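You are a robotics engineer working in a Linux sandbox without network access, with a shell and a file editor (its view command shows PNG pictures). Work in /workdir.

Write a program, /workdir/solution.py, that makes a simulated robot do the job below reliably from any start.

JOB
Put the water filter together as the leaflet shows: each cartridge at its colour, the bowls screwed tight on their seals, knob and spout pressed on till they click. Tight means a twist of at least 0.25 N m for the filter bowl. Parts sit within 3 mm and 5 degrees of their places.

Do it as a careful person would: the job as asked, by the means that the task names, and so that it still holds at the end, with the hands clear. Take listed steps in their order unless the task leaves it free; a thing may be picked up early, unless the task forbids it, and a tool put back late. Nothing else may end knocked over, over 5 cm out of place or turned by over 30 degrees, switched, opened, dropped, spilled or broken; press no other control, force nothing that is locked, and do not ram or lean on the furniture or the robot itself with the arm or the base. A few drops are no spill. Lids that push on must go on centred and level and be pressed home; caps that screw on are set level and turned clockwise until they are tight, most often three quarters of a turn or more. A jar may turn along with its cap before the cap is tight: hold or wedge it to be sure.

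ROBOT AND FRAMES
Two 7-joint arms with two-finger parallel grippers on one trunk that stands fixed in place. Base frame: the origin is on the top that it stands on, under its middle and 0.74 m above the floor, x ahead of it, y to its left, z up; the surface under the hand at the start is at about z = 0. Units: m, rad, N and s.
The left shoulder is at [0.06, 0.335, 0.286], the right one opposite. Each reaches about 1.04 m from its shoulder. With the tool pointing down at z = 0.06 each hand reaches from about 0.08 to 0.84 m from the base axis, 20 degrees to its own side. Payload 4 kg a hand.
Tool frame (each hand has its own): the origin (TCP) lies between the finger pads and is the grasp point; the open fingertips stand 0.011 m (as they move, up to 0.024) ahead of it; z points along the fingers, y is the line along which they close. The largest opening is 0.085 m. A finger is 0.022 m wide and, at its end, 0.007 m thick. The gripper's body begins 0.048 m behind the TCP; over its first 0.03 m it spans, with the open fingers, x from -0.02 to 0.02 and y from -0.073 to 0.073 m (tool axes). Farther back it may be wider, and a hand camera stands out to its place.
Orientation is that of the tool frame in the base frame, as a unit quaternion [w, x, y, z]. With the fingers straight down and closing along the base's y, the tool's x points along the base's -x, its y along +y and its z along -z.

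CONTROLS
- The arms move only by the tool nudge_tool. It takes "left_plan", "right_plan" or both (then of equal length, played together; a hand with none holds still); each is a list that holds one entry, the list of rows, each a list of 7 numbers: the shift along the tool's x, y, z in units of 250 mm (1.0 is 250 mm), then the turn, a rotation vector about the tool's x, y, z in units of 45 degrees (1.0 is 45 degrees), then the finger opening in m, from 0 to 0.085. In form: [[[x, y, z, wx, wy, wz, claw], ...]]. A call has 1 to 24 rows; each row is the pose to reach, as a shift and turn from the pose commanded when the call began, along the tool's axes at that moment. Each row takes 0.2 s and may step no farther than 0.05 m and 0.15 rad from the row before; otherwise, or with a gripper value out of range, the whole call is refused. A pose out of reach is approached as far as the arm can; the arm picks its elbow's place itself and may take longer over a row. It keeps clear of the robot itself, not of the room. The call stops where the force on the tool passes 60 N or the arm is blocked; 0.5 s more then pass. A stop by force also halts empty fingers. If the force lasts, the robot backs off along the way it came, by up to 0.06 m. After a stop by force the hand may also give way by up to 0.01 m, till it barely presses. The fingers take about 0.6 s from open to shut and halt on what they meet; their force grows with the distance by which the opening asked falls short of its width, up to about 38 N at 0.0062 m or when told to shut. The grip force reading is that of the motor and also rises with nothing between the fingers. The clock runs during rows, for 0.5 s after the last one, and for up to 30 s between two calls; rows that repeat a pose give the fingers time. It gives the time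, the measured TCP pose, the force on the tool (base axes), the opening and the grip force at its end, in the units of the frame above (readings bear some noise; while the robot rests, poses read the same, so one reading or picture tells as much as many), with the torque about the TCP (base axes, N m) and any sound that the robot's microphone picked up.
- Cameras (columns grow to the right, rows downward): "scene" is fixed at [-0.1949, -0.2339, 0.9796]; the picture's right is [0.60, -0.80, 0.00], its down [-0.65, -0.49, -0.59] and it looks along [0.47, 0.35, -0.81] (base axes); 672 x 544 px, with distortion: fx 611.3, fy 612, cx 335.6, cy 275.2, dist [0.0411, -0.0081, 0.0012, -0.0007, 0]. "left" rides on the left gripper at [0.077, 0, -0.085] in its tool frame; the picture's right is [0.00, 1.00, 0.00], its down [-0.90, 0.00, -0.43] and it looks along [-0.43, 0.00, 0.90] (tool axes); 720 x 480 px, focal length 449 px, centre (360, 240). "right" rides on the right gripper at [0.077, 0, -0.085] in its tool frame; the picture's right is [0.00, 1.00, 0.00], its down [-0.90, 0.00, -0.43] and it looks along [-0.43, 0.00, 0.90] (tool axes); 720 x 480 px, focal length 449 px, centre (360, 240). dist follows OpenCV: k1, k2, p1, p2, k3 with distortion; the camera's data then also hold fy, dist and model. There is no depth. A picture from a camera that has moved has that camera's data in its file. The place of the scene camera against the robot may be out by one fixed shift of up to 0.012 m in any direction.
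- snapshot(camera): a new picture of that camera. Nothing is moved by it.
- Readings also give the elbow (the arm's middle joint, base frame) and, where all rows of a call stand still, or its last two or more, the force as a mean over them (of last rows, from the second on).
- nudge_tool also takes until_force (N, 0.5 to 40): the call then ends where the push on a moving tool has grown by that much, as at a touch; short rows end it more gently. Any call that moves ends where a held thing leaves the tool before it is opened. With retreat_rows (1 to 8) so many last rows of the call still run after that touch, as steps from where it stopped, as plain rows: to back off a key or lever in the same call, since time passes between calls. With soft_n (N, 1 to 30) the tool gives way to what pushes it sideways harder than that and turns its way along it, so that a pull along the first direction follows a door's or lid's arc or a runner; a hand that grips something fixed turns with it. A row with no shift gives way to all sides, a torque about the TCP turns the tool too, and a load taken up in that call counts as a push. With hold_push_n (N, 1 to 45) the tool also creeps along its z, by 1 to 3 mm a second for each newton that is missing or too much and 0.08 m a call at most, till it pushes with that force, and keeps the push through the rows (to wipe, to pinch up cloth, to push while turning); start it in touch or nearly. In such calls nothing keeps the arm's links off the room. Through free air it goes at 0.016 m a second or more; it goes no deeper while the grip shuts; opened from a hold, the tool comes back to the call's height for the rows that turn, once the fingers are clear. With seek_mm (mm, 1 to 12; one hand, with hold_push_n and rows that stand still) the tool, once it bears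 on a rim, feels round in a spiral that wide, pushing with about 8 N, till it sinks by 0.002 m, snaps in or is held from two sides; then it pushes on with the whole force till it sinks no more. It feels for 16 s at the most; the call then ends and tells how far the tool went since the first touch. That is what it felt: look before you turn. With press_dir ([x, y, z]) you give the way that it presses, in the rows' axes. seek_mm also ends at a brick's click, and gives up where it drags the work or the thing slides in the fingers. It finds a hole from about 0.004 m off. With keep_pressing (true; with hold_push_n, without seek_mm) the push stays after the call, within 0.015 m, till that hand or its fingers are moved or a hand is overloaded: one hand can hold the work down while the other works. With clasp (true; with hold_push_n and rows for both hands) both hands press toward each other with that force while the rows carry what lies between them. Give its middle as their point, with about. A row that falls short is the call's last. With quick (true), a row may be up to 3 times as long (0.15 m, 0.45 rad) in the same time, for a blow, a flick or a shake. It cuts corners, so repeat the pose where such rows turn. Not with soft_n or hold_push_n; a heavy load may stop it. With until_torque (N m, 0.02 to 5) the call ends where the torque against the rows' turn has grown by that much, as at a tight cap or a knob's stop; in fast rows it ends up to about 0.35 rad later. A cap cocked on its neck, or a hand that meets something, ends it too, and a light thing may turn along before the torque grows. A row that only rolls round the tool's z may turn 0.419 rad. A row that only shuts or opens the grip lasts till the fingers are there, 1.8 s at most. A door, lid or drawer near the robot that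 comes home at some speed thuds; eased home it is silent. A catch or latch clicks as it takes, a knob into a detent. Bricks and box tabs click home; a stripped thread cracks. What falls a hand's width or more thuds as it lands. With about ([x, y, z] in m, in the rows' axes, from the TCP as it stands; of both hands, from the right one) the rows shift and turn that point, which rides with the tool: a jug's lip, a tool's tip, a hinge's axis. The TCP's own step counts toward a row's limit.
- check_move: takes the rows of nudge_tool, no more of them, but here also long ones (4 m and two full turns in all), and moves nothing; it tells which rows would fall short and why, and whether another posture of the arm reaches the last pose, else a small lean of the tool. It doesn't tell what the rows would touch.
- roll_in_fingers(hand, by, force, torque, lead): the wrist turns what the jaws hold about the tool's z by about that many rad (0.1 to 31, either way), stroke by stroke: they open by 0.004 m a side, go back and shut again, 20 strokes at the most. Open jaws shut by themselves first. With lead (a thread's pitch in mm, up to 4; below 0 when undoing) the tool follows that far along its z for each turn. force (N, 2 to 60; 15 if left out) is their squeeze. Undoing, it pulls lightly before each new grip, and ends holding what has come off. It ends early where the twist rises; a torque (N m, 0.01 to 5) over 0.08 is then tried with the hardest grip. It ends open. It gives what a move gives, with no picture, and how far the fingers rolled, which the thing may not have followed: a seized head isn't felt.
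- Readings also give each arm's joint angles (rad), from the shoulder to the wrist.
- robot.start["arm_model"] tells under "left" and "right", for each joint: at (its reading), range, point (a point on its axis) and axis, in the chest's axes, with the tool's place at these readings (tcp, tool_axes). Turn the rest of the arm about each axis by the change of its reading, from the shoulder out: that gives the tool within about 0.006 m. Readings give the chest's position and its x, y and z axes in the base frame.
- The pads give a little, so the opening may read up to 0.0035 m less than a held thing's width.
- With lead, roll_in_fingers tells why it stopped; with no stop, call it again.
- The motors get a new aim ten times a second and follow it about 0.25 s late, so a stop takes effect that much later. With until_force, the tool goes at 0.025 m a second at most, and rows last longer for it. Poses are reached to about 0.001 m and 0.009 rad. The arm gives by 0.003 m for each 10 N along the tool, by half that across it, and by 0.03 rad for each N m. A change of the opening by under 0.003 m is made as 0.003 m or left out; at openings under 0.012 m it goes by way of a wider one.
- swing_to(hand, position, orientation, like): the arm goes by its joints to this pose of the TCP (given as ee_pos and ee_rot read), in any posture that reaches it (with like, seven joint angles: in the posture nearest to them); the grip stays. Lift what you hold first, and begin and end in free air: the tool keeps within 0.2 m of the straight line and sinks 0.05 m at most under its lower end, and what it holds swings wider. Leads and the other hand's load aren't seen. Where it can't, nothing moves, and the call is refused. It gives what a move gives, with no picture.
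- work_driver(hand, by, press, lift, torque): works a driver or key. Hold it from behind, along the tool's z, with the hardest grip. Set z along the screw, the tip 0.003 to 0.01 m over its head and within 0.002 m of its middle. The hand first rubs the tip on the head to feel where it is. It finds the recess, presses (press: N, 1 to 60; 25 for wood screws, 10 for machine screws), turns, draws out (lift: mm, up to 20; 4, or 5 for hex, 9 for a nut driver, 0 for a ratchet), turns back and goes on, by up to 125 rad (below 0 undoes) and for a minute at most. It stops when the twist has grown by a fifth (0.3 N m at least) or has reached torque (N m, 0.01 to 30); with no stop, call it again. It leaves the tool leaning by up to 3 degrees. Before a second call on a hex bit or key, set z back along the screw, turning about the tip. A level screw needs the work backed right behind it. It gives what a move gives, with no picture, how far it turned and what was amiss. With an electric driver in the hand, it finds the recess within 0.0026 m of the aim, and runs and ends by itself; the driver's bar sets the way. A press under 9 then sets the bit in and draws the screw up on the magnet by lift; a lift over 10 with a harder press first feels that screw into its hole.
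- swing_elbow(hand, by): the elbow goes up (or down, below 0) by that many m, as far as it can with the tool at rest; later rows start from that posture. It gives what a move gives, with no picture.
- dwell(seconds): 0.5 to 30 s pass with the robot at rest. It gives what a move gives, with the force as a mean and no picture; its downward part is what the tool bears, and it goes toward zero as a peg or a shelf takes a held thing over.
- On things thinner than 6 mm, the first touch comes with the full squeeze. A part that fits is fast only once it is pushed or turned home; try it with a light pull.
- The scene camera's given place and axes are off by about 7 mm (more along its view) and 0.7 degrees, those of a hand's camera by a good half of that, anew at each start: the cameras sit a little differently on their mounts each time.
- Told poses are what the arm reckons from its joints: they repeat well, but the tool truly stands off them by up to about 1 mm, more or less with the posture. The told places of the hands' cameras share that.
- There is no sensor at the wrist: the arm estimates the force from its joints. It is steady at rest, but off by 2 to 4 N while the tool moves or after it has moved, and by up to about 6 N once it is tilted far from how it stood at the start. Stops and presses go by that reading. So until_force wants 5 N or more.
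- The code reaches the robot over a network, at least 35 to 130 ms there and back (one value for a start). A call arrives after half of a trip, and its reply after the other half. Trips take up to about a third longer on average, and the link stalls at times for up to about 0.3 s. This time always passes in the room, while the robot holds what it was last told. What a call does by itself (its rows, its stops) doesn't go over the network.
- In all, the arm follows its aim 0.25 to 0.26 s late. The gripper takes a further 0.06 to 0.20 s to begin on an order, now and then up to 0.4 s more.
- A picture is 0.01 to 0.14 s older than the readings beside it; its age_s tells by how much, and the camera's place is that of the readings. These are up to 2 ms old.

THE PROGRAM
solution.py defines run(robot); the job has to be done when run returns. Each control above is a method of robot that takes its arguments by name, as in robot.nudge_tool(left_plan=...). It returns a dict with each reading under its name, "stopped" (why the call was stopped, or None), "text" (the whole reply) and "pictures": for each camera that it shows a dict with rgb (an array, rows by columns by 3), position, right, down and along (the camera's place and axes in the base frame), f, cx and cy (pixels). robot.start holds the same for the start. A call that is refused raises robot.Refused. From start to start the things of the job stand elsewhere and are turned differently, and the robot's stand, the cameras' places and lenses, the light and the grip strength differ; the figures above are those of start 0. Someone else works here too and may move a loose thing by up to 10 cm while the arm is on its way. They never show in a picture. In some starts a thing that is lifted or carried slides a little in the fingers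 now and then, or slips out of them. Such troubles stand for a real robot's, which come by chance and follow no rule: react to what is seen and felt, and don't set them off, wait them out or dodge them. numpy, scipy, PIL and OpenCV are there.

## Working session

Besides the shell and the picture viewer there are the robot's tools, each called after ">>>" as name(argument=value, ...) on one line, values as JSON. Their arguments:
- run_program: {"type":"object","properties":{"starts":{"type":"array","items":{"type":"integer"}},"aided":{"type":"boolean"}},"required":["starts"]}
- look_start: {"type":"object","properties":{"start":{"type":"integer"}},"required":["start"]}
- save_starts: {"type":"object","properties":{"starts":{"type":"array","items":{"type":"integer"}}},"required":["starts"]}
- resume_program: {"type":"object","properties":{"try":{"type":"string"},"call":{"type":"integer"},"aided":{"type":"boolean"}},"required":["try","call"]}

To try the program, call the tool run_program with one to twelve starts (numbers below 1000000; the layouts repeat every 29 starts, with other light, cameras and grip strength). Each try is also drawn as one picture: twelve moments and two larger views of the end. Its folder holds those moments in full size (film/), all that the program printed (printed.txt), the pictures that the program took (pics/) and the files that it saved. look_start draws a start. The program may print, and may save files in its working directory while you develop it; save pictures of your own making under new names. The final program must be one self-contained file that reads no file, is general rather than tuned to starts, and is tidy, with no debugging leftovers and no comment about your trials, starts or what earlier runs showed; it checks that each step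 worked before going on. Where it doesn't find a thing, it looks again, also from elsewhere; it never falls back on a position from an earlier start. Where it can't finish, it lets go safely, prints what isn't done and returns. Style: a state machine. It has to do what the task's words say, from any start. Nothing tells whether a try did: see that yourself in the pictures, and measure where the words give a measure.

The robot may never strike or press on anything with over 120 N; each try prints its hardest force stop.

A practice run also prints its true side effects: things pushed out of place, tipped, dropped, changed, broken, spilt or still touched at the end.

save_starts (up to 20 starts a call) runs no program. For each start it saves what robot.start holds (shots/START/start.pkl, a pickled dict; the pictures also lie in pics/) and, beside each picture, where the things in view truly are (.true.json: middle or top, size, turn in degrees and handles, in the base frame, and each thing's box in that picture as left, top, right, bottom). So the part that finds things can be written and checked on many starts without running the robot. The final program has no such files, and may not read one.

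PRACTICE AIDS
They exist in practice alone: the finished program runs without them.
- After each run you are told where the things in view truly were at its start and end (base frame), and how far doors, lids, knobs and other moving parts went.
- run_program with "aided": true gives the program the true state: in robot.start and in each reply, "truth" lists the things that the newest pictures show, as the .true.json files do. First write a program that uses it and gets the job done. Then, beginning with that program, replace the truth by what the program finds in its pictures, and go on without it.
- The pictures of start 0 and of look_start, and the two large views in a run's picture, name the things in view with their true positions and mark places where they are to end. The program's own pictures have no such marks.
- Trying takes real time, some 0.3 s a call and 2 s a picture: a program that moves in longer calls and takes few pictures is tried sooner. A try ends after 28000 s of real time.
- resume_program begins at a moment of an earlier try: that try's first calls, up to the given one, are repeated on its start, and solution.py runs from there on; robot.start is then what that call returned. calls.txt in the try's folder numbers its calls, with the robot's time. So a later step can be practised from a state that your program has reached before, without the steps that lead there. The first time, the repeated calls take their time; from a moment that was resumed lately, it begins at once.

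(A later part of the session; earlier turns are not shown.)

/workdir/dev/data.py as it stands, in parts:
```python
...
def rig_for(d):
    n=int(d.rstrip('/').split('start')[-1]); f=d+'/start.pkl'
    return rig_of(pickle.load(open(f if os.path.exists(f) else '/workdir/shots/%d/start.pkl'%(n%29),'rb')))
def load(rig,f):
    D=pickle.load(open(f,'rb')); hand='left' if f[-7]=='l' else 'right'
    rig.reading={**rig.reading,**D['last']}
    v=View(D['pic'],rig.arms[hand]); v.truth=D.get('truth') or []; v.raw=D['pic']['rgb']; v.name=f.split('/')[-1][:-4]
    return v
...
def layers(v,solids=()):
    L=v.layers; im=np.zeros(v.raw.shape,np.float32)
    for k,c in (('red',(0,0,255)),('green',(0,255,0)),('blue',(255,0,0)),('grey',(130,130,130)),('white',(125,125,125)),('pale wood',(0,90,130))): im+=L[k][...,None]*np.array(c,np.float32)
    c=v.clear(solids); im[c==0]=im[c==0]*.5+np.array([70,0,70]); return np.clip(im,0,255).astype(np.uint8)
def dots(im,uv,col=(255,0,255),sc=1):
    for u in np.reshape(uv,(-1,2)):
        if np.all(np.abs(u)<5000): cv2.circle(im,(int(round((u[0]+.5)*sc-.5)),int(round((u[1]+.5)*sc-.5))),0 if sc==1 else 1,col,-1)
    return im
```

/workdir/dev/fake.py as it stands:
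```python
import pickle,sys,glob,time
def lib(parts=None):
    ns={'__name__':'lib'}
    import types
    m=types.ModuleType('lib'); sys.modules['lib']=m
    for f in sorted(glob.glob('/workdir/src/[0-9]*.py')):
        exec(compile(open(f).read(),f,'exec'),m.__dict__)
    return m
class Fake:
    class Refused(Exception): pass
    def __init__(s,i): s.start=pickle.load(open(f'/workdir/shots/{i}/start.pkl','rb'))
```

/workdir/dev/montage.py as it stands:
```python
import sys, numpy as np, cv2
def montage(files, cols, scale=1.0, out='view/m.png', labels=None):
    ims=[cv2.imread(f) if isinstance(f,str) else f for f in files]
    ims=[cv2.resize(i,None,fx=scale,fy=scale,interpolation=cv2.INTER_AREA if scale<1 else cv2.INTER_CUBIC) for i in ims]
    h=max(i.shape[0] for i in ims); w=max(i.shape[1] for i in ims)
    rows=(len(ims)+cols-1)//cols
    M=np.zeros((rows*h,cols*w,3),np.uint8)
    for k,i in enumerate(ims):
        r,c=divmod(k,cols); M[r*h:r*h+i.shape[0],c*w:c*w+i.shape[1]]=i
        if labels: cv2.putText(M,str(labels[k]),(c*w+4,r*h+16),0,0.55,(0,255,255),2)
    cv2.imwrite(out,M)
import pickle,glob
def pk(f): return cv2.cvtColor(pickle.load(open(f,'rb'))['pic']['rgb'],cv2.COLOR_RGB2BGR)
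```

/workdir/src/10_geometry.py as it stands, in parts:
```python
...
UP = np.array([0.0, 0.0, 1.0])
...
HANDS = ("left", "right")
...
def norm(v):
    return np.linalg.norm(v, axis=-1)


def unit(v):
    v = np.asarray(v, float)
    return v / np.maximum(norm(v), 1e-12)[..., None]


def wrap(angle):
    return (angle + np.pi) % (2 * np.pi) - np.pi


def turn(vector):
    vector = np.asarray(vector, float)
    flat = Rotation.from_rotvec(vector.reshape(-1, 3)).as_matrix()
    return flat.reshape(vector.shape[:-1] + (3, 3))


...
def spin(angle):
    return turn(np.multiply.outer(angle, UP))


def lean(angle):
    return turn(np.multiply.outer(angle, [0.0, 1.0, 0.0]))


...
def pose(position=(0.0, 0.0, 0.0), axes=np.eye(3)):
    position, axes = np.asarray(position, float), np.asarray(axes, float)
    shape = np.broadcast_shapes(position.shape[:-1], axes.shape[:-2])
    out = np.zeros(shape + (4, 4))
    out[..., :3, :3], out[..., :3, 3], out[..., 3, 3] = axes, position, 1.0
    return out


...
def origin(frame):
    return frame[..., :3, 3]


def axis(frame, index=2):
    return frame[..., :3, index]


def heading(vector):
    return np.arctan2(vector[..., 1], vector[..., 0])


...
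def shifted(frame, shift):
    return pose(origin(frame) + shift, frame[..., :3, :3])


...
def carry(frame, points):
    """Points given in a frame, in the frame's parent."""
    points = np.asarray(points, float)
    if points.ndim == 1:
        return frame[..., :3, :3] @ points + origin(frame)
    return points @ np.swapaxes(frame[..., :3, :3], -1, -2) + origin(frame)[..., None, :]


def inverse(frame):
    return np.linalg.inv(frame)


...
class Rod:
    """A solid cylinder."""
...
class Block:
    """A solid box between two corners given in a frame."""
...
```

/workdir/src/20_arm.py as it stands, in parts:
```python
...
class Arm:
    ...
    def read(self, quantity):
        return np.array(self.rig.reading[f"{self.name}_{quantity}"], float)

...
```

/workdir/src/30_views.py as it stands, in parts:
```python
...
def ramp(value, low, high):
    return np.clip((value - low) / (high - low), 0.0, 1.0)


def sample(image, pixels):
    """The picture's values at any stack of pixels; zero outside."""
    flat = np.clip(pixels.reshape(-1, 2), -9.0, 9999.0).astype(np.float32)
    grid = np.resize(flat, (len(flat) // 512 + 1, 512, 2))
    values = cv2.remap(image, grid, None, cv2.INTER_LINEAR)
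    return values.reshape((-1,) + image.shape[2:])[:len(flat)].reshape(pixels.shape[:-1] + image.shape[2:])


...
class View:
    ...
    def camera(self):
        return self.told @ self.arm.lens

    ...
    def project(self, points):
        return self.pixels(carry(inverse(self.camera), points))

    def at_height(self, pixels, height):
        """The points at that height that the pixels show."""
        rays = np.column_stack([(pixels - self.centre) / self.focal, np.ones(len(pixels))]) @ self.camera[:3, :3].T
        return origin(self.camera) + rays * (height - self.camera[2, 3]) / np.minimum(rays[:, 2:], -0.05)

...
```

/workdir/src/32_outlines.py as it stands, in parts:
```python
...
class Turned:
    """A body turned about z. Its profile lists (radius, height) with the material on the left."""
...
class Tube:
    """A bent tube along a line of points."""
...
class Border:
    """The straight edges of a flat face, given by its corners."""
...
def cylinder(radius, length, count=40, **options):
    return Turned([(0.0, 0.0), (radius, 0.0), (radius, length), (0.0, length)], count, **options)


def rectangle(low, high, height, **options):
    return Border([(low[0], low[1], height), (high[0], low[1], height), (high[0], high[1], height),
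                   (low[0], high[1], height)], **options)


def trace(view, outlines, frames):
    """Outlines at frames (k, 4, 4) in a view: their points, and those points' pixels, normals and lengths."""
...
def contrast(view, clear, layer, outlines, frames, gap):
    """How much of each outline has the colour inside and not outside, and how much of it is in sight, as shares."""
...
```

```bash
cd /workdir; cat > src/40_things.py <<'E'
# ---------------------------------------------------------------- the things
# The head's frame stands under its middle neck, x toward the tap end, y toward its back. The board's stands under
# its middle boss, x toward the spout's holder. A part's stands at the end that goes onto the head, z upward.

NECKS = [np.array([x, 0.0, 0.0]) for x in (-0.088, 0.0, 0.088)]
STEM, SOCKET = np.array([0.175, -0.027, 0.0]), np.array([0.1751, 0.018, 0.0])
BOSSES, HOLDER = [np.array([x, 0.0, 0.0]) for x in (-0.08, 0.0, 0.08)], np.array([0.154, 0.0, 0.0])
DECK, BOARD_TOP, SHOULDER = 0.034, 0.008, 0.02
TABLE = Block(pose(), [-2.0, -2.0, -0.5], [2.0, 2.0, 0.0])


def disc(place, radius, height, count=32):
    return Turned([(radius, 0.0), (radius, height), (0.0, height)], count, creases=(1,), only=(1,), place=place)


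def neck_rims(creases):
    return [Turned([(0.0222, 0.05), (0.0203, 0.05), (0.0203, DECK)], 48, creases, (1,), neck) for neck in NECKS]


HEAD_BODY = [rectangle((-0.134, -0.0475), (0.214, 0.0475), 0.025, spacing=0.025)]
HEAD_CIRCLES = neck_rims((1,)) + [disc(STEM, 0.012, 0.042), disc(SOCKET, 0.0106, 0.056)]
HEAD_STAGES = [(neck_rims(()), "bright", 0.012), (neck_rims(()), "bright", 0.006), (neck_rims((1,)), "bright", 0.003),
               (HEAD_CIRCLES, None, 0.0012), (HEAD_CIRCLES, None, 0.001)]
BOARD_EDGES = [rectangle((-0.118, -0.036), (0.182, 0.036), BOARD_TOP)]
LEAFLET_EDGES = [Border([(-0.21, 0, 0.265), (-0.21, -0.0965, 0), (0.21, -0.0965, 0), (0.21, 0, 0.265)], 0.03, (0, 1, 2))]


def post(frame, place, radius, height, foot=0.0):
    return Rod(carry(frame, place + foot * UP), carry(frame, place + height * UP), radius)


def head_solids(head):
    return [Block(head, [-0.134, -0.0475, 0.0], [0.214, 0.0475, DECK]),
            Block(head, [-0.156, -0.012, 0.0], [0.236, 0.012, 0.007]),
            Rod(carry(head, [-0.104, 0.04, 0.017]), carry(head, [-0.104, 0.066, 0.017]), 0.007),
            post(head, STEM, 0.012, 0.042), post(head, STEM, 0.0035, 0.053), post(head, SOCKET, 0.0106, 0.056)
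            ] + [post(head, neck, radius, height) for neck in NECKS for radius, height in ((0.0225, 0.05), (0.005, 0.06))]


def board_solids(board):
    return [Block(board, [-0.118, -0.036, 0.0], [0.182, 0.036, BOARD_TOP]), post(board, HOLDER, 0.01, 0.032)
            ] + [post(board, boss, *size) for boss in BOSSES for size in ((0.0256, SHOULDER), (0.0212, 0.025))]


def leaflet_solids(leaflet):
    """The two leaves of the folded card."""
    return [Block(leaflet @ pose([0.0, side * 0.0965, 0.0], turn([side * 0.349, 0.0, 0.0])),
                  [-0.215, -0.008, 0.0], [0.215, 0.008, 0.287]) for side in (-1, 1)]


class Kind:
    """A kind of part: its size, its looks and the ways it can rest on a flat top."""

    def __init__(self, name, layer, radius, length, outline, details=()):
        self.name, self.layer, self.radius, self.length = name, layer, radius, length
        self.outline, self.details = list(outline), list(details) or list(outline)
        self.rough = [cylinder(radius, length, 12)]
        self.middle = length / 2 * UP
        self.core = np.outer(np.linspace(0.15, 0.85, 5), length * UP)
        self.rods = [(np.zeros(3), length * UP, radius)]
        self.rests = np.concatenate([pose(self.middle)[None], self.lying(12, np.pi)]) @ pose(-self.middle)

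    def lying(self, count, sweep=2 * np.pi):
        """Poses of the part's middle as it lies on its side, x upward."""
        return pose(self.radius * UP, spin(np.arange(count) * sweep / count) @ lean(-np.pi / 2))

    def stages(self, reach):
        return [(self.outline, self.layer, reach), (self.outline, self.layer, max(reach / 2, 0.002)),
                (self.details, None, 0.002), (self.details, None, 0.001)]

    def solids(self, frame):
        return [Rod(carry(frame, a), carry(frame, b), radius) for a, b, radius in self.rods]

    def balls(self):
        """Balls that fill the part."""
        return np.array([[*point, radius] for a, b, radius in self.rods for point in
                         np.linspace(a + 0.7 * radius * unit(b - a), b - 0.7 * radius * unit(b - a), 4)])


class SealKind(Kind):
    WALL = 0.0268

    def __init__(self):
        section = [(0.0244, 0.005), (0.0244, 0.0), (0.0293, 0.0), (0.0293, 0.005), (0.0244, 0.005), (0.0244, 0.0)]
        super().__init__("seal", "red", 0.0293, 0.005, [Turned(section, 48, only=(1, 2, 3, 4))])
        self.rough = [Turned(section, 12, only=(1, 2, 3, 4))]
        corners = self.WALL * axis(spin(np.arange(13) * np.pi / 6), 0) + self.middle
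        self.core, self.rods = corners[1:], [(a, b, 0.0026) for a, b in zip(corners, corners[1:])]
        tilts = np.concatenate([np.eye(3)[None], spin(np.arange(8) * np.pi / 4) @ lean(0.35)])
        self.rests = pose(self.middle, tilts) @ pose(-self.middle)

    def balls(self):
        return np.column_stack([self.core, np.full(len(self.core), 0.003)])


class SpoutKind(Kind):
    """The spout; its gooseneck reaches out along x."""

    def __init__(self):
        bend = np.linspace(0.0, np.pi, 13)
        line = np.vstack([np.outer(np.linspace(0.053, 0.116, 8, endpoint=False), UP),
                          np.column_stack([0.031 * (1 - np.cos(bend)), 0 * bend, 0.116 + 0.031 * np.sin(bend)]),
                          [0.062, 0.0, 0.106]])
        boss = Turned([(0.0, 0.023), (0.0085, 0.023), (0.0085, 0.046), (0.004, 0.052)], 16)
        super().__init__("spout", "grey", 0.0085, 0.151, [Tube(line, 0.004), boss])
        self.rough, self.core, self.middle = self.outline[:1], line[::3], line[7]
        self.rods = [(np.zeros(3), 0.023 * UP, 0.004), (0.023 * UP, 0.051 * UP, 0.0085)]
        self.rods += [(line[a], line[b], 0.0045) for a, b in ((0, 8), (8, 11), (11, 14), (14, 17), (17, 21))]
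        self.rests = np.concatenate([self.lying(48) @ pose([-0.004, 0, 0], spin(side * np.pi / 2))
                                     for side in (-1, 1)]) @ pose(-self.middle)

    def stages(self, reach):
        return [(self.outline, None, step) for step in (min(reach, 0.004), 0.003, 0.002, 0.001)]


def cartridge_kind(colour):
    bores = [Turned([(0.017, 0.104), (0.0068, 0.104), (0.0045, 0.1)], 24, (1,), (1,)),
             Turned([(0.0045, 0.004), (0.0068, 0.0), (0.017, 0.0)], 24, (1,), (1,))]
    return Kind(f"{colour} cartridge", "green" if colour == "green" else "grey", 0.017, 0.104,
                [cylinder(0.017, 0.104)], [cylinder(0.017, 0.104, creases=(1, 2))] + bores)


SEAL, SPOUT = SealKind(), SpoutKind()
CARTRIDGES = {colour: cartridge_kind(colour) for colour in ("white", "green", "black")}
KNOB_PROFILE = [(0.0, 0.0), (0.0135, 0.0), (0.0135, 0.023), (0.012, 0.025), (0.0, 0.025)]
KNOB = Kind("knob", "blue", 0.0137, 0.025, [Turned(KNOB_PROFILE)], [Turned(KNOB_PROFILE, creases=(1, 3))])
BOWL_PROFILE = [(0.0, 0.0), (0.0285, 0.0), (0.0285, 0.014), (0.027, 0.016), (0.027, 0.073), (0.028, 0.075),
                (0.028, 0.099), (0.022, 0.107), (0.0, 0.107)]
BOWL = Kind("bowl", "grey", 0.0285, 0.107, [cylinder(0.026, 0.107)], [Turned(BOWL_PROFILE, creases=(1,))])

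E
cat > src/45_finding.py <<'E'
# ---------------------------------------------------------------- finding things

FLAT_PLAY = [0.01, 0.01, 0.0005, 0.0, 0.0, 0.05]


def pooled(views, layer, outlines, frames, gap, solids=()):
    """The contrast of outlines over all views, and how many whole outlines' worth of them is in sight."""
    match, shown = np.sum([contrast(view, view.clear(solids), layer, outlines, frames, gap) for view in views], axis=0)
    return match / np.maximum(shown, 1e-6), shown


def find_head(views):
    """The head is a white body with a green neck; its other circles tell which way round it lies."""
    found = []
    for view in views:
        green = (view.layers["green"] * view.clear() > 0.5).astype(np.uint8)
        _, _, stats, centres = cv2.connectedComponentsWithStats(green)
        spots = view.at_height(centres[1:][stats[1:, cv2.CC_STAT_AREA] > 100], 0.042) * [1, 1, 0]
        if not len(spots):
            continue
        frames = (pose(spots[:, None, None], spin(np.arange(90)[:, None] * np.pi / 45)) @ pose(-np.array(NECKS))).reshape(-1, 4, 4)
        match, shown = contrast(view, view.clear(), "grey", HEAD_BODY, frames, 0.014)
        for frame in frames[np.argsort(-match)[:8]][np.sort(-match)[:8] < -0.5]:
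            frame, share = fit([view], HEAD_STAGES, frame, FLAT_PLAY)
            found.append((share * contrast(view, view.clear(), "grey", HEAD_BODY, frame[None], 0.014)[0][0], frame))
    merit, head = max(found, key=lambda item: item[0], default=(0.0, None))
    return head if merit > 0.5 else None


def neck_colours(views, head):
    """The neck that shows each cartridge's colour, or None where the pictures don't tell."""
    green, light = np.zeros((2, len(NECKS)))
    ring = 0.009 * axis(spin(np.arange(8) * np.pi / 4), 0) + 0.042 * UP
    for view in views:
        pixels = view.project(carry(head, np.array(NECKS)[:, None] + ring))
        if sample(view.clear(), pixels).min() > 0.99:
            green += sample(view.layers["green"], pixels).mean(axis=1)
            light += sample(view.light, pixels).mean(axis=1)
    if green.max() < 0.3:
        return None
    black, white = sorted(set(range(len(NECKS))) - {green.argmax()}, key=lambda i: light[i])
    return {"white": NECKS[white], "green": NECKS[green.argmax()], "black": NECKS[black]}


def find_leaflet(views, head):
    """The leaflet stands behind the head and faces it."""
    x, y, yaw = np.meshgrid(np.arange(-0.16, 0.25, 0.015), np.arange(0.14, 0.36, 0.012), np.arange(-0.5, 0.51, 0.06))
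    frames = head @ pose(np.column_stack([x.ravel(), y.ravel(), 0 * x.ravel()]), spin(yaw.ravel()))
    match, shown = pooled(views, "grey", LEAFLET_EDGES, frames, 0.012, head_solids(head)[:1])
    best = np.argmax(match * shown / (shown + 0.3))
    stages = [(LEAFLET_EDGES, "grey", reach) for reach in (0.02, 0.01)]
    return fit(views, stages, frames[best], FLAT_PLAY)[0] if match[best] > 0.5 and shown[best] > 0.3 else None


def fit_board(views, board):
    return fit(views, [(BOARD_EDGES, None, reach) for reach in (0.004, 0.002, 0.0015)], board, [0.004, 0.002, 0, 0, 0, 0.02])


def find_board(views, seals):
    """The board lies under the row of seals, and its edges tell at which end the holder is."""
    found = []
    for first, second in itertools.permutations([origin(seal) * [1, 1, 0] for seal in seals], 2):
        for a, b in itertools.combinations(BOSSES, 2):
            if abs(norm(second - first) - norm(b - a)) < 0.006:
                board = pose(first, spin(heading(second - first))) @ pose(-a)
                held = sum(min(norm(origin(inverse(board) @ seal)[:2] - boss[:2]) for boss in BOSSES) < 0.006 for seal in seals)
                found.append((held + fit_board(views, board)[1], board))
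    return max(found, key=lambda item: item[0], default=(0.0, None))[1]


def guesses(view, kind, floors, solids):
    """Rough poses in which a part would explain what the view shows, the likeliest first."""
    clear = view.clear(solids)
    scale = view.focal / view.camera[2, 3]
    mask = (view.layers[kind.layer] > 0.5).astype(np.uint8)
    wide = cv2.distanceTransform(mask, cv2.DIST_L2, 3) > 0.05 * scale
    mask[(cv2.distanceTransform(1 - wide.astype(np.uint8), cv2.DIST_L2, 3) < 0.055 * scale) | (clear == 0)] = 0
    nearness = cv2.distanceTransform(1 - mask, cv2.DIST_L2, 3) / scale
    step = max(round((0.002 if kind.rods[0][2] < 0.01 else 0.004) * scale), 2)
    seeds = step * np.argwhere(nearness[::step, ::step] < (kind.radius if kind is SEAL else 0.002))[:, ::-1]
    covered = np.where(clear > 0, ramp(nearness, 0.004, 0.0), 0.6).astype(np.float32)
    frames = []
    for rest in (raised(rest, floor) for floor in floors for rest in kind.rests):
        shifts = view.at_height(seeds, carry(rest, kind.middle)[2]) * [1, 1, 0]
        cover = sample(covered, view.project(carry(rest, kind.core) + shifts[:, None])).mean(axis=1)
        frames.append(shifted(rest, shifts[cover > 0.7]))
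    frames = np.concatenate(frames)
    frames = frames[::len(frames) // 12000 + 1]
    if len(frames):
        match, shown = contrast(view, clear, kind.layer, kind.rough, frames, min(0.005, 0.6 * kind.rods[0][2]))
        merit = match / np.maximum(shown, 0.7)
        while merit.max() > 0.35:
            best = frames[merit.argmax()]
            merit[norm(carry(frames, kind.middle) - carry(best, kind.middle)) < max(kind.radius, 0.025)] = 0.0
            yield best


def refit(views, kind, frame, reach, solids=(), resting=False):
    """Fits a part near a pose. One that rests on the table can only shift and turn on it."""
    pivot = pose(carry(frame, kind.middle))
    to_part = inverse(pivot) @ frame
    play = [reach, reach, 0.0, 0.0, 0.0, 0.2] if resting else [reach] * 3 + [0.2] * 3
    stages = [([placed_outline(outline, to_part) for outline in outlines], layer, span)
              for outlines, layer, span in kind.stages(reach)]
    pivot, share = fit(views, stages, pivot, play, solids)
    return pivot @ to_part, share


def placed_outline(outline, frame):
    """An outline as it is seen in the parent of its frame."""
    def placed(eyes):
        points, outward, stretch = outline(carry(inverse(frame), eyes))
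        return carry(frame, points), outward @ frame[:3, :3].T, stretch @ frame[:3, :3].T
    return placed


def brightness(views, kind, frame):
    values = [sample(view.light, pixels)[sample(view.clear(), pixels) > 0.99]
              for view in views for pixels in [view.project(carry(frame, kind.core))]]
    return np.median(np.concatenate(values)) if any(map(len, values)) else 0.0


def likeness(views, kind, frame, solids=()):
    """How well the views bear out a part at that pose, from 0 to 1."""
    match, shown = pooled(views, kind.layer, kind.outline, frame[None], min(0.004, 0.6 * kind.rods[0][2]), solids)
    if kind in (CARTRIDGES["white"], CARTRIDGES["black"]):
        match *= (brightness(views, kind, frame) > -0.25) == (kind is CARTRIDGES["white"])
    return float(match[0] * min(shown[0] / 0.6, 1.0))


def find_parts(views, kind, solids):
    """The poses at which parts of a kind are seen, with their likeness, the best first."""
    floors = (0.0, SHOULDER, DECK) if kind is SEAL else (0.0,)
    found = []
    for view in views:
        for guess in itertools.islice(guesses(view, kind, floors, solids), 6):
            frame, _ = refit(views, kind, guess, 0.007, solids, resting=kind is not SEAL)
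            found.append((likeness(views, kind, frame, solids), frame))
    best = []
    for merit, frame in sorted(found, key=lambda item: -item[0]):
        if merit > 0.55 and all(norm(carry(frame, kind.middle) - carry(other, kind.middle)) > 0.04 for _, other in best):
            best.append((merit, frame))
    return best

E
cat > dev/v4.py <<'E'
from data import *
import json
def shot_truth(n):
    T=[]
    for f in glob.glob('/workdir/shots/%d/pics/*.true.json'%(n%29)):
        t=json.load(open(f)); T+=t if isinstance(t,list) else t['things']
    return T
if __name__=='__main__':
  for d in sorted(glob.glob('/workdir/runs/025_*')):
    n=int(d.split('start')[1]); r=rig_for(d); vs=[load(r,f) for f in sorted(glob.glob(d+'/s[012]_*.pkl'))]
    T={(t['name'],tuple(t['centre'])):t for t in shot_truth(n)+sum([v.truth for v in vs],[])}.values()
    v4=[v for v in vs if v.name[1]!='1']
    t0=time.time(); H=find_head(v4); t1=time.time()
    if H is None: print(n,'NO HEAD'); continue
    for h in HANDS: Hh,q=fit([v for v in vs if v.arm.name==h],HEAD_STAGES,H,FLAT_PLAY,calibrate=True)
    H=Hh
    Lf=find_leaflet(v4,H); t2=time.time(); lt=[t for t in T if t['name']=='leaflet']
    out='%d head %s q%.2f %s'%(n,origin(H).round(3)[:2],q,[round(c[0],2) for c in neck_colours(v4,H).values()])
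    if lt and Lf is not None: out+=' leaf rel %s err %s %.1f'%(carry(inverse(H),lt[0]['centre']).round(2)[:2],((origin(Lf)-lt[0]['centre'])*1000).round()[:2],np.degrees(wrap(heading(axis(Lf,0))-np.radians(lt[0]['yaw']))))
    else: out+=' leaf %s'%(Lf is not None)
    S=head_solids(H)+(leaflet_solids(Lf) if Lf is not None else [])
    for k in [SEAL,*CARTRIDGES.values(),BOWL,KNOB]:
        F=find_parts(v4,k,S); tt=[t for t in T if k.name in t['name']]
        out+=' |%s'%k.name[:5]
        for q,f in F:
            e=min(norm(carry(f,k.middle)-t['centre']) for t in tt); out+=' %.2f:%.0f'%(q,e*1000)
        if k is SEAL:
            B=find_board(v4,[f for _,f in F]); bt=[t for t in T if 'board' in t['name']]
            if bt: out+=' board %.0f %.0f'%(norm(carry(B,[.032,0,.016])-bt[0]['centre'])*1000,np.degrees(wrap(heading(axis(B,0))-np.radians(bt[0]['yaw']))))
    print(out,'t %.1f %.1f %.1f'%(t1-t0,t2-t1,time.time()-t2),flush=True)
E
cd dev; python v4.py
```

```text
102 head [0.401 0.24 ] q1.00 [np.float64(-0.09), np.float64(0.0), np.float64(0.09)] leaf rel [0.02 0.24] err [3. 0.] -0.1 |seal 0.82:3 0.78:4 0.76:3 board 3 -0 |white 0.80:4 0.62:761 0.59:410 0.59:410 0.59:407 0.56:453 |green 0.92:2 |black 0.61:3 |bowl 0.73:4 0.63:6 |knob 0.81:3 t 0.5 0.5 6.3Traceback (most recent call last):
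  File "/workdir/dev/v4.py", line 18, in <module>
    out='%d head %s q%.2f %s'%(n,origin(H).round(3)[:2],q,[round(c[0],2) for c in neck_colours(v4,H).values()])
                                                                                  ^^^^^^^^^^^^^^^^^^^^^^^^^
AttributeError: 'NoneType' object has no attribute 'values'
```

```bash
cd /workdir/dev; python - <<'E'
s=open('v4.py').read()
s=s.replace("[round(c[0],2) for c in neck_colours(v4,H).values()]","[int(round(c[0]/.088)) for c in (neck_colours(v4,H) or {}).values()]")
s=s.replace("  for d in sorted(glob.glob('/workdir/runs/025_*')):","  for d in sorted(glob.glob('/workdir/runs/025_*'+(sys.argv[1] if sys.argv[1:] else ''))):\n    shown=[]")
s=s.replace("        for q,f in F:\n","        for q,f in F:\n            shown.append((k,f,q))\n")
s+='''    if sys.argv[1:]:
        ims=[]
        for v in v4:
            im=layers(v,S)
            for k,f,q in shown:
                _,px,nn,l=trace(v,k.outline,f[None]); dots(im,px[l>0],(0,255,255)); cv2.putText(im,'%s %.2f'%(k.name[:2],q),tuple(np.clip(px[0,0],-999,9999).astype(int).tolist()),0,.45,(255,255,0),1)
            ims.append(im)
        montage(ims,2,1,'/workdir/view/m.png')
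'''
open('v4.py','w').write(s)
E
python v4.py; python v4.py 102 >/dev/null
```

```text
102 head [0.401 0.24 ] q1.00 [-1, 0, 1] leaf rel [0.02 0.24] err [3. 0.] -0.1 |seal 0.82:3 0.78:4 0.76:3 board 3 -0 |white 0.80:4 0.62:761 0.59:410 0.59:410 0.59:407 0.56:453 |green 0.92:2 |black 0.61:3 |bowl 0.73:4 0.63:6 |knob 0.81:3 t 0.4 0.5 6.4
103 head [0.508 0.049] q0.89 [] leaf rel [0.01 0.26] err [  1. -10.] -2.8 |seal 0.66:20 0.61:6 0.61:7 board 7 1 |white 0.73:9 |green 0.63:9 |black 0.64:3 |bowl |knob t 0.2 0.4 4.1
106 head [0.293 0.094] q0.67 [-1, 0, 1] leaf rel [0.05 0.24] err [-6.  2.] 0.3 |seal 0.65:11 0.63:7 |white 0.72:3 |green |black 0.62:7 |bowl 0.74:7 0.70:5 0.59:4 |knob 0.61:8 t 0.5 0.4 6.5
107 NO HEAD
110 head [0.345 0.092] q0.80 [-1, 0, 1] leaf rel [-0.02  0.24] err [-0. -1.] 0.0 |seal 0.92:5 0.89:4 0.86:3 board 0 1 |white 0.70:3 0.61:981 |green 0.82:3 |black 0.86:2 |bowl 0.87:1 0.67:1 0.63:1 |knob 0.87:2 t 0.4 0.4 6.4
111 head [ 0.398 -0.063] q0.95 [-1, 0, 1] leaf rel [0.04 0.22] err [ 4. -4.] 0.9 |seal 0.74:5 0.69:4 0.64:7 board 3 -0 |white 0.87:2 |green 0.79:3 0.59:53 |black 0.90:2 |bowl 0.76:7 0.70:1 0.65:5 |knob 0.93:4 t 0.4 0.4 7.1
114 head [0.401 0.14 ] q0.99 [-1, 0, 1] leaf rel [-0.01  0.23] err [ 4. -8.] -0.1 |seal 0.69:8 0.65:7 0.59:6 board 8 -1 |white 0.80:8 |green 0.78:8 |black 0.62:7 |bowl 0.70:6 |knob 0.74:7 t 0.4 0.4 6.6
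115 head [0.393 0.141] q1.00 [-1, 0, 1] leaf rel [-0.02  0.26] err [-2. -3.] 0.1 |seal 0.91:7 0.83:8 0.80:7 board 3 0 |white 0.81:3 0.72:936 0.62:968 |green 0.77:4 |black 0.75:4 |bowl 0.81:3 0.67:2 |knob 0.75:5 t 0.4 0.4 6.2
88 head [0.399 0.143] q0.99 [-1, 0, 1] leaf rel [-0.08  0.24] err [ 3. -5.] 0.7 |seal 0.70:6 0.60:6 0.58:5 board 7 0 |white 0.82:6 |green 0.87:6 |black 0.75:7 |bowl 0.68:6 |knob 0.65:6 t 0.4 0.4 6.3
90 head [0.397 0.189] q0.98 [-1, 0, 1] leaf rel [-0.05  0.26] err [ 0. -5.] 0.1 |seal 0.76:5 0.75:6 0.71:5 board 5 -1 |white 0.90:5 |green 0.87:5 |black 0.80:4 |bowl 0.86:4 0.78:5 0.59:3 |knob 0.73:3 t 0.4 0.4 6.8
93 head [0.344 0.144] q0.82 [-1, 0, 1] leaf rel [-0.03  0.22] err [ 2. -2.] 0.3 |seal 0.83:2 0.69:3 0.68:6 board 3 1 |white 0.79:2 |green 0.91:2 |black 0.69:2 |bowl 0.66:1 0.65:2 0.64:2 |knob 0.70:1 t 0.4 0.4 6.0
97 head [0.34  0.243] q0.93 [-1, 0, 1] leaf rel [0.11 0.25] err [-3.  1.] -0.2 |seal 0.77:4 0.77:3 0.74:4 |white 0.96:3 0.59:331 |green 0.93:3 |black 0.81:4 |bowl 0.76:2 0.72:5 0.71:5 |knob 0.84:8 t 0.8 0.4 7.6
```

View /workdir/view/m.png

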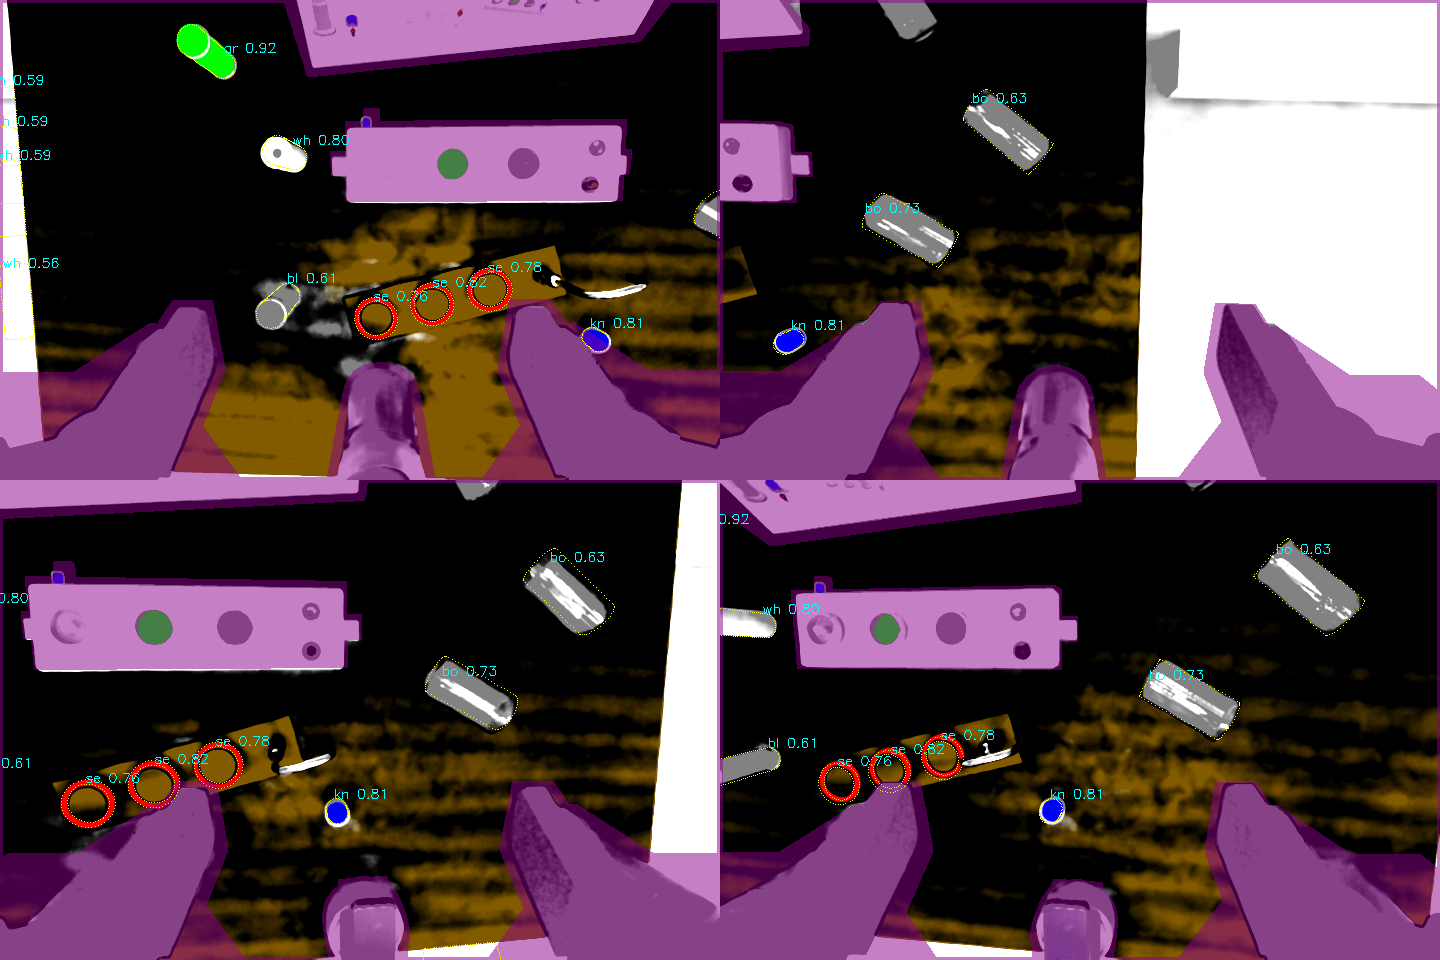

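```bash
cd /workdir; cat runs/*/printed.txt | grep -o "\['[^]]*\]" | sed 's/[0-9.-]\+/N/g' | cut -c1-330 | sort | uniq -c | sort -rn | head -30; grep -h "roll" runs/019_start58/calls.txt runs/020_start58/calls.txt | cut -c1-200 | head -5; sed -n 1,6p runs/020_start58/printed.txt | cut -c1-420
```

```text
     14 ['stopped in row N (right hand): the force on the tool changed by as much as was asked']
      7 ['stopped in row N (left hand): the force on the tool changed by as much as was asked']
      5 ['stopped', 'text', 'clock', 'truth', 'pictures']
      3 ['stopped in row N (right hand): the held thing left the tool; the commanded pose is now the measured one']
      3 ['left hand out of reach, approached as far as the arm can: row N (row N: joint N at its end (N is at the shoulder); short by N m and N rad)']
      2 ['stopped', 'text', 'taken', 'truth', 'pictures']
      2 ['stopped in row N (right hand): the held thing left the tool']
      2 ['stopped in row N (left hand): the held thing left the tool; the commanded pose is now the measured one']
      2 ['heard: snap']
      2 ['fingers rolled: N', 'strokes: N', 'stopped: the twist at the wrist rose to the torque asked for']
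      1 ['stopped', 'text', 'clock', 'left_ee_pos', 'left_ee_rot', 'left_contact_force', 'left_torque', 'left_grip_width', 'left_finger_force', 'left_joint angles', 'left_elbow', 'right_ee_pos', 'right_ee_rot', 'right_contact_force', 'right_torque', 'right_grip_width', 'right_finger_force', 'right_joint angles', 'right_elbow', "left joi
      1 ['stopped', 'text', 'clock', 'heard', 'truth', 'pictures']
      1 ['stopped in row N (left hand): the held thing left the tool']
      1 ['left hand out of reach, approached as far as the arm can: row N (row N: joint N, N at its end (N is at the shoulder); short by N m and N rad)']
      1 ['fingers rolled: N', 'strokes: N']
      1 ['Refused', 'start']
147 228.2 s roll_in_fingers
149 268.2 s roll_in_fingers
151 280.0 s roll_in_fingers
 228.2 roll [395.0, 152.2, 133.1] F [0.5, 0.1, -0.7] T [-0.2, 0.09, 0.05] w 0.0704 0.0 q7 -0.963 ['fingers rolled: 7.994', 'strokes: 4']
{'stopped': None, 'clock': 228.2, 'fingers rolled': 7.994, 'strokes': 4}
     truth [('filte', [0.395, 0.152, 0.095], 162.0, 0)]
 268.2 roll [395.2, 151.5, 131.7] F [-1.2, 0.9, 1.2] T [-0.28, -0.08, 0.2] w 0.0701 0.1 q7 -0.049 ['fingers rolled: 5.812', 'strokes: 5', 'stopped: the twist at the wrist rose to the torque asked for']
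{'stopped': 'the twist at the wrist rose to the torque asked for', 'clock': 268.2, 'fingers rolled': 5.812, 'strokes': 5}
     truth [('filte', [0.395, 0.152, 0.093], 178.0, 0)]
```

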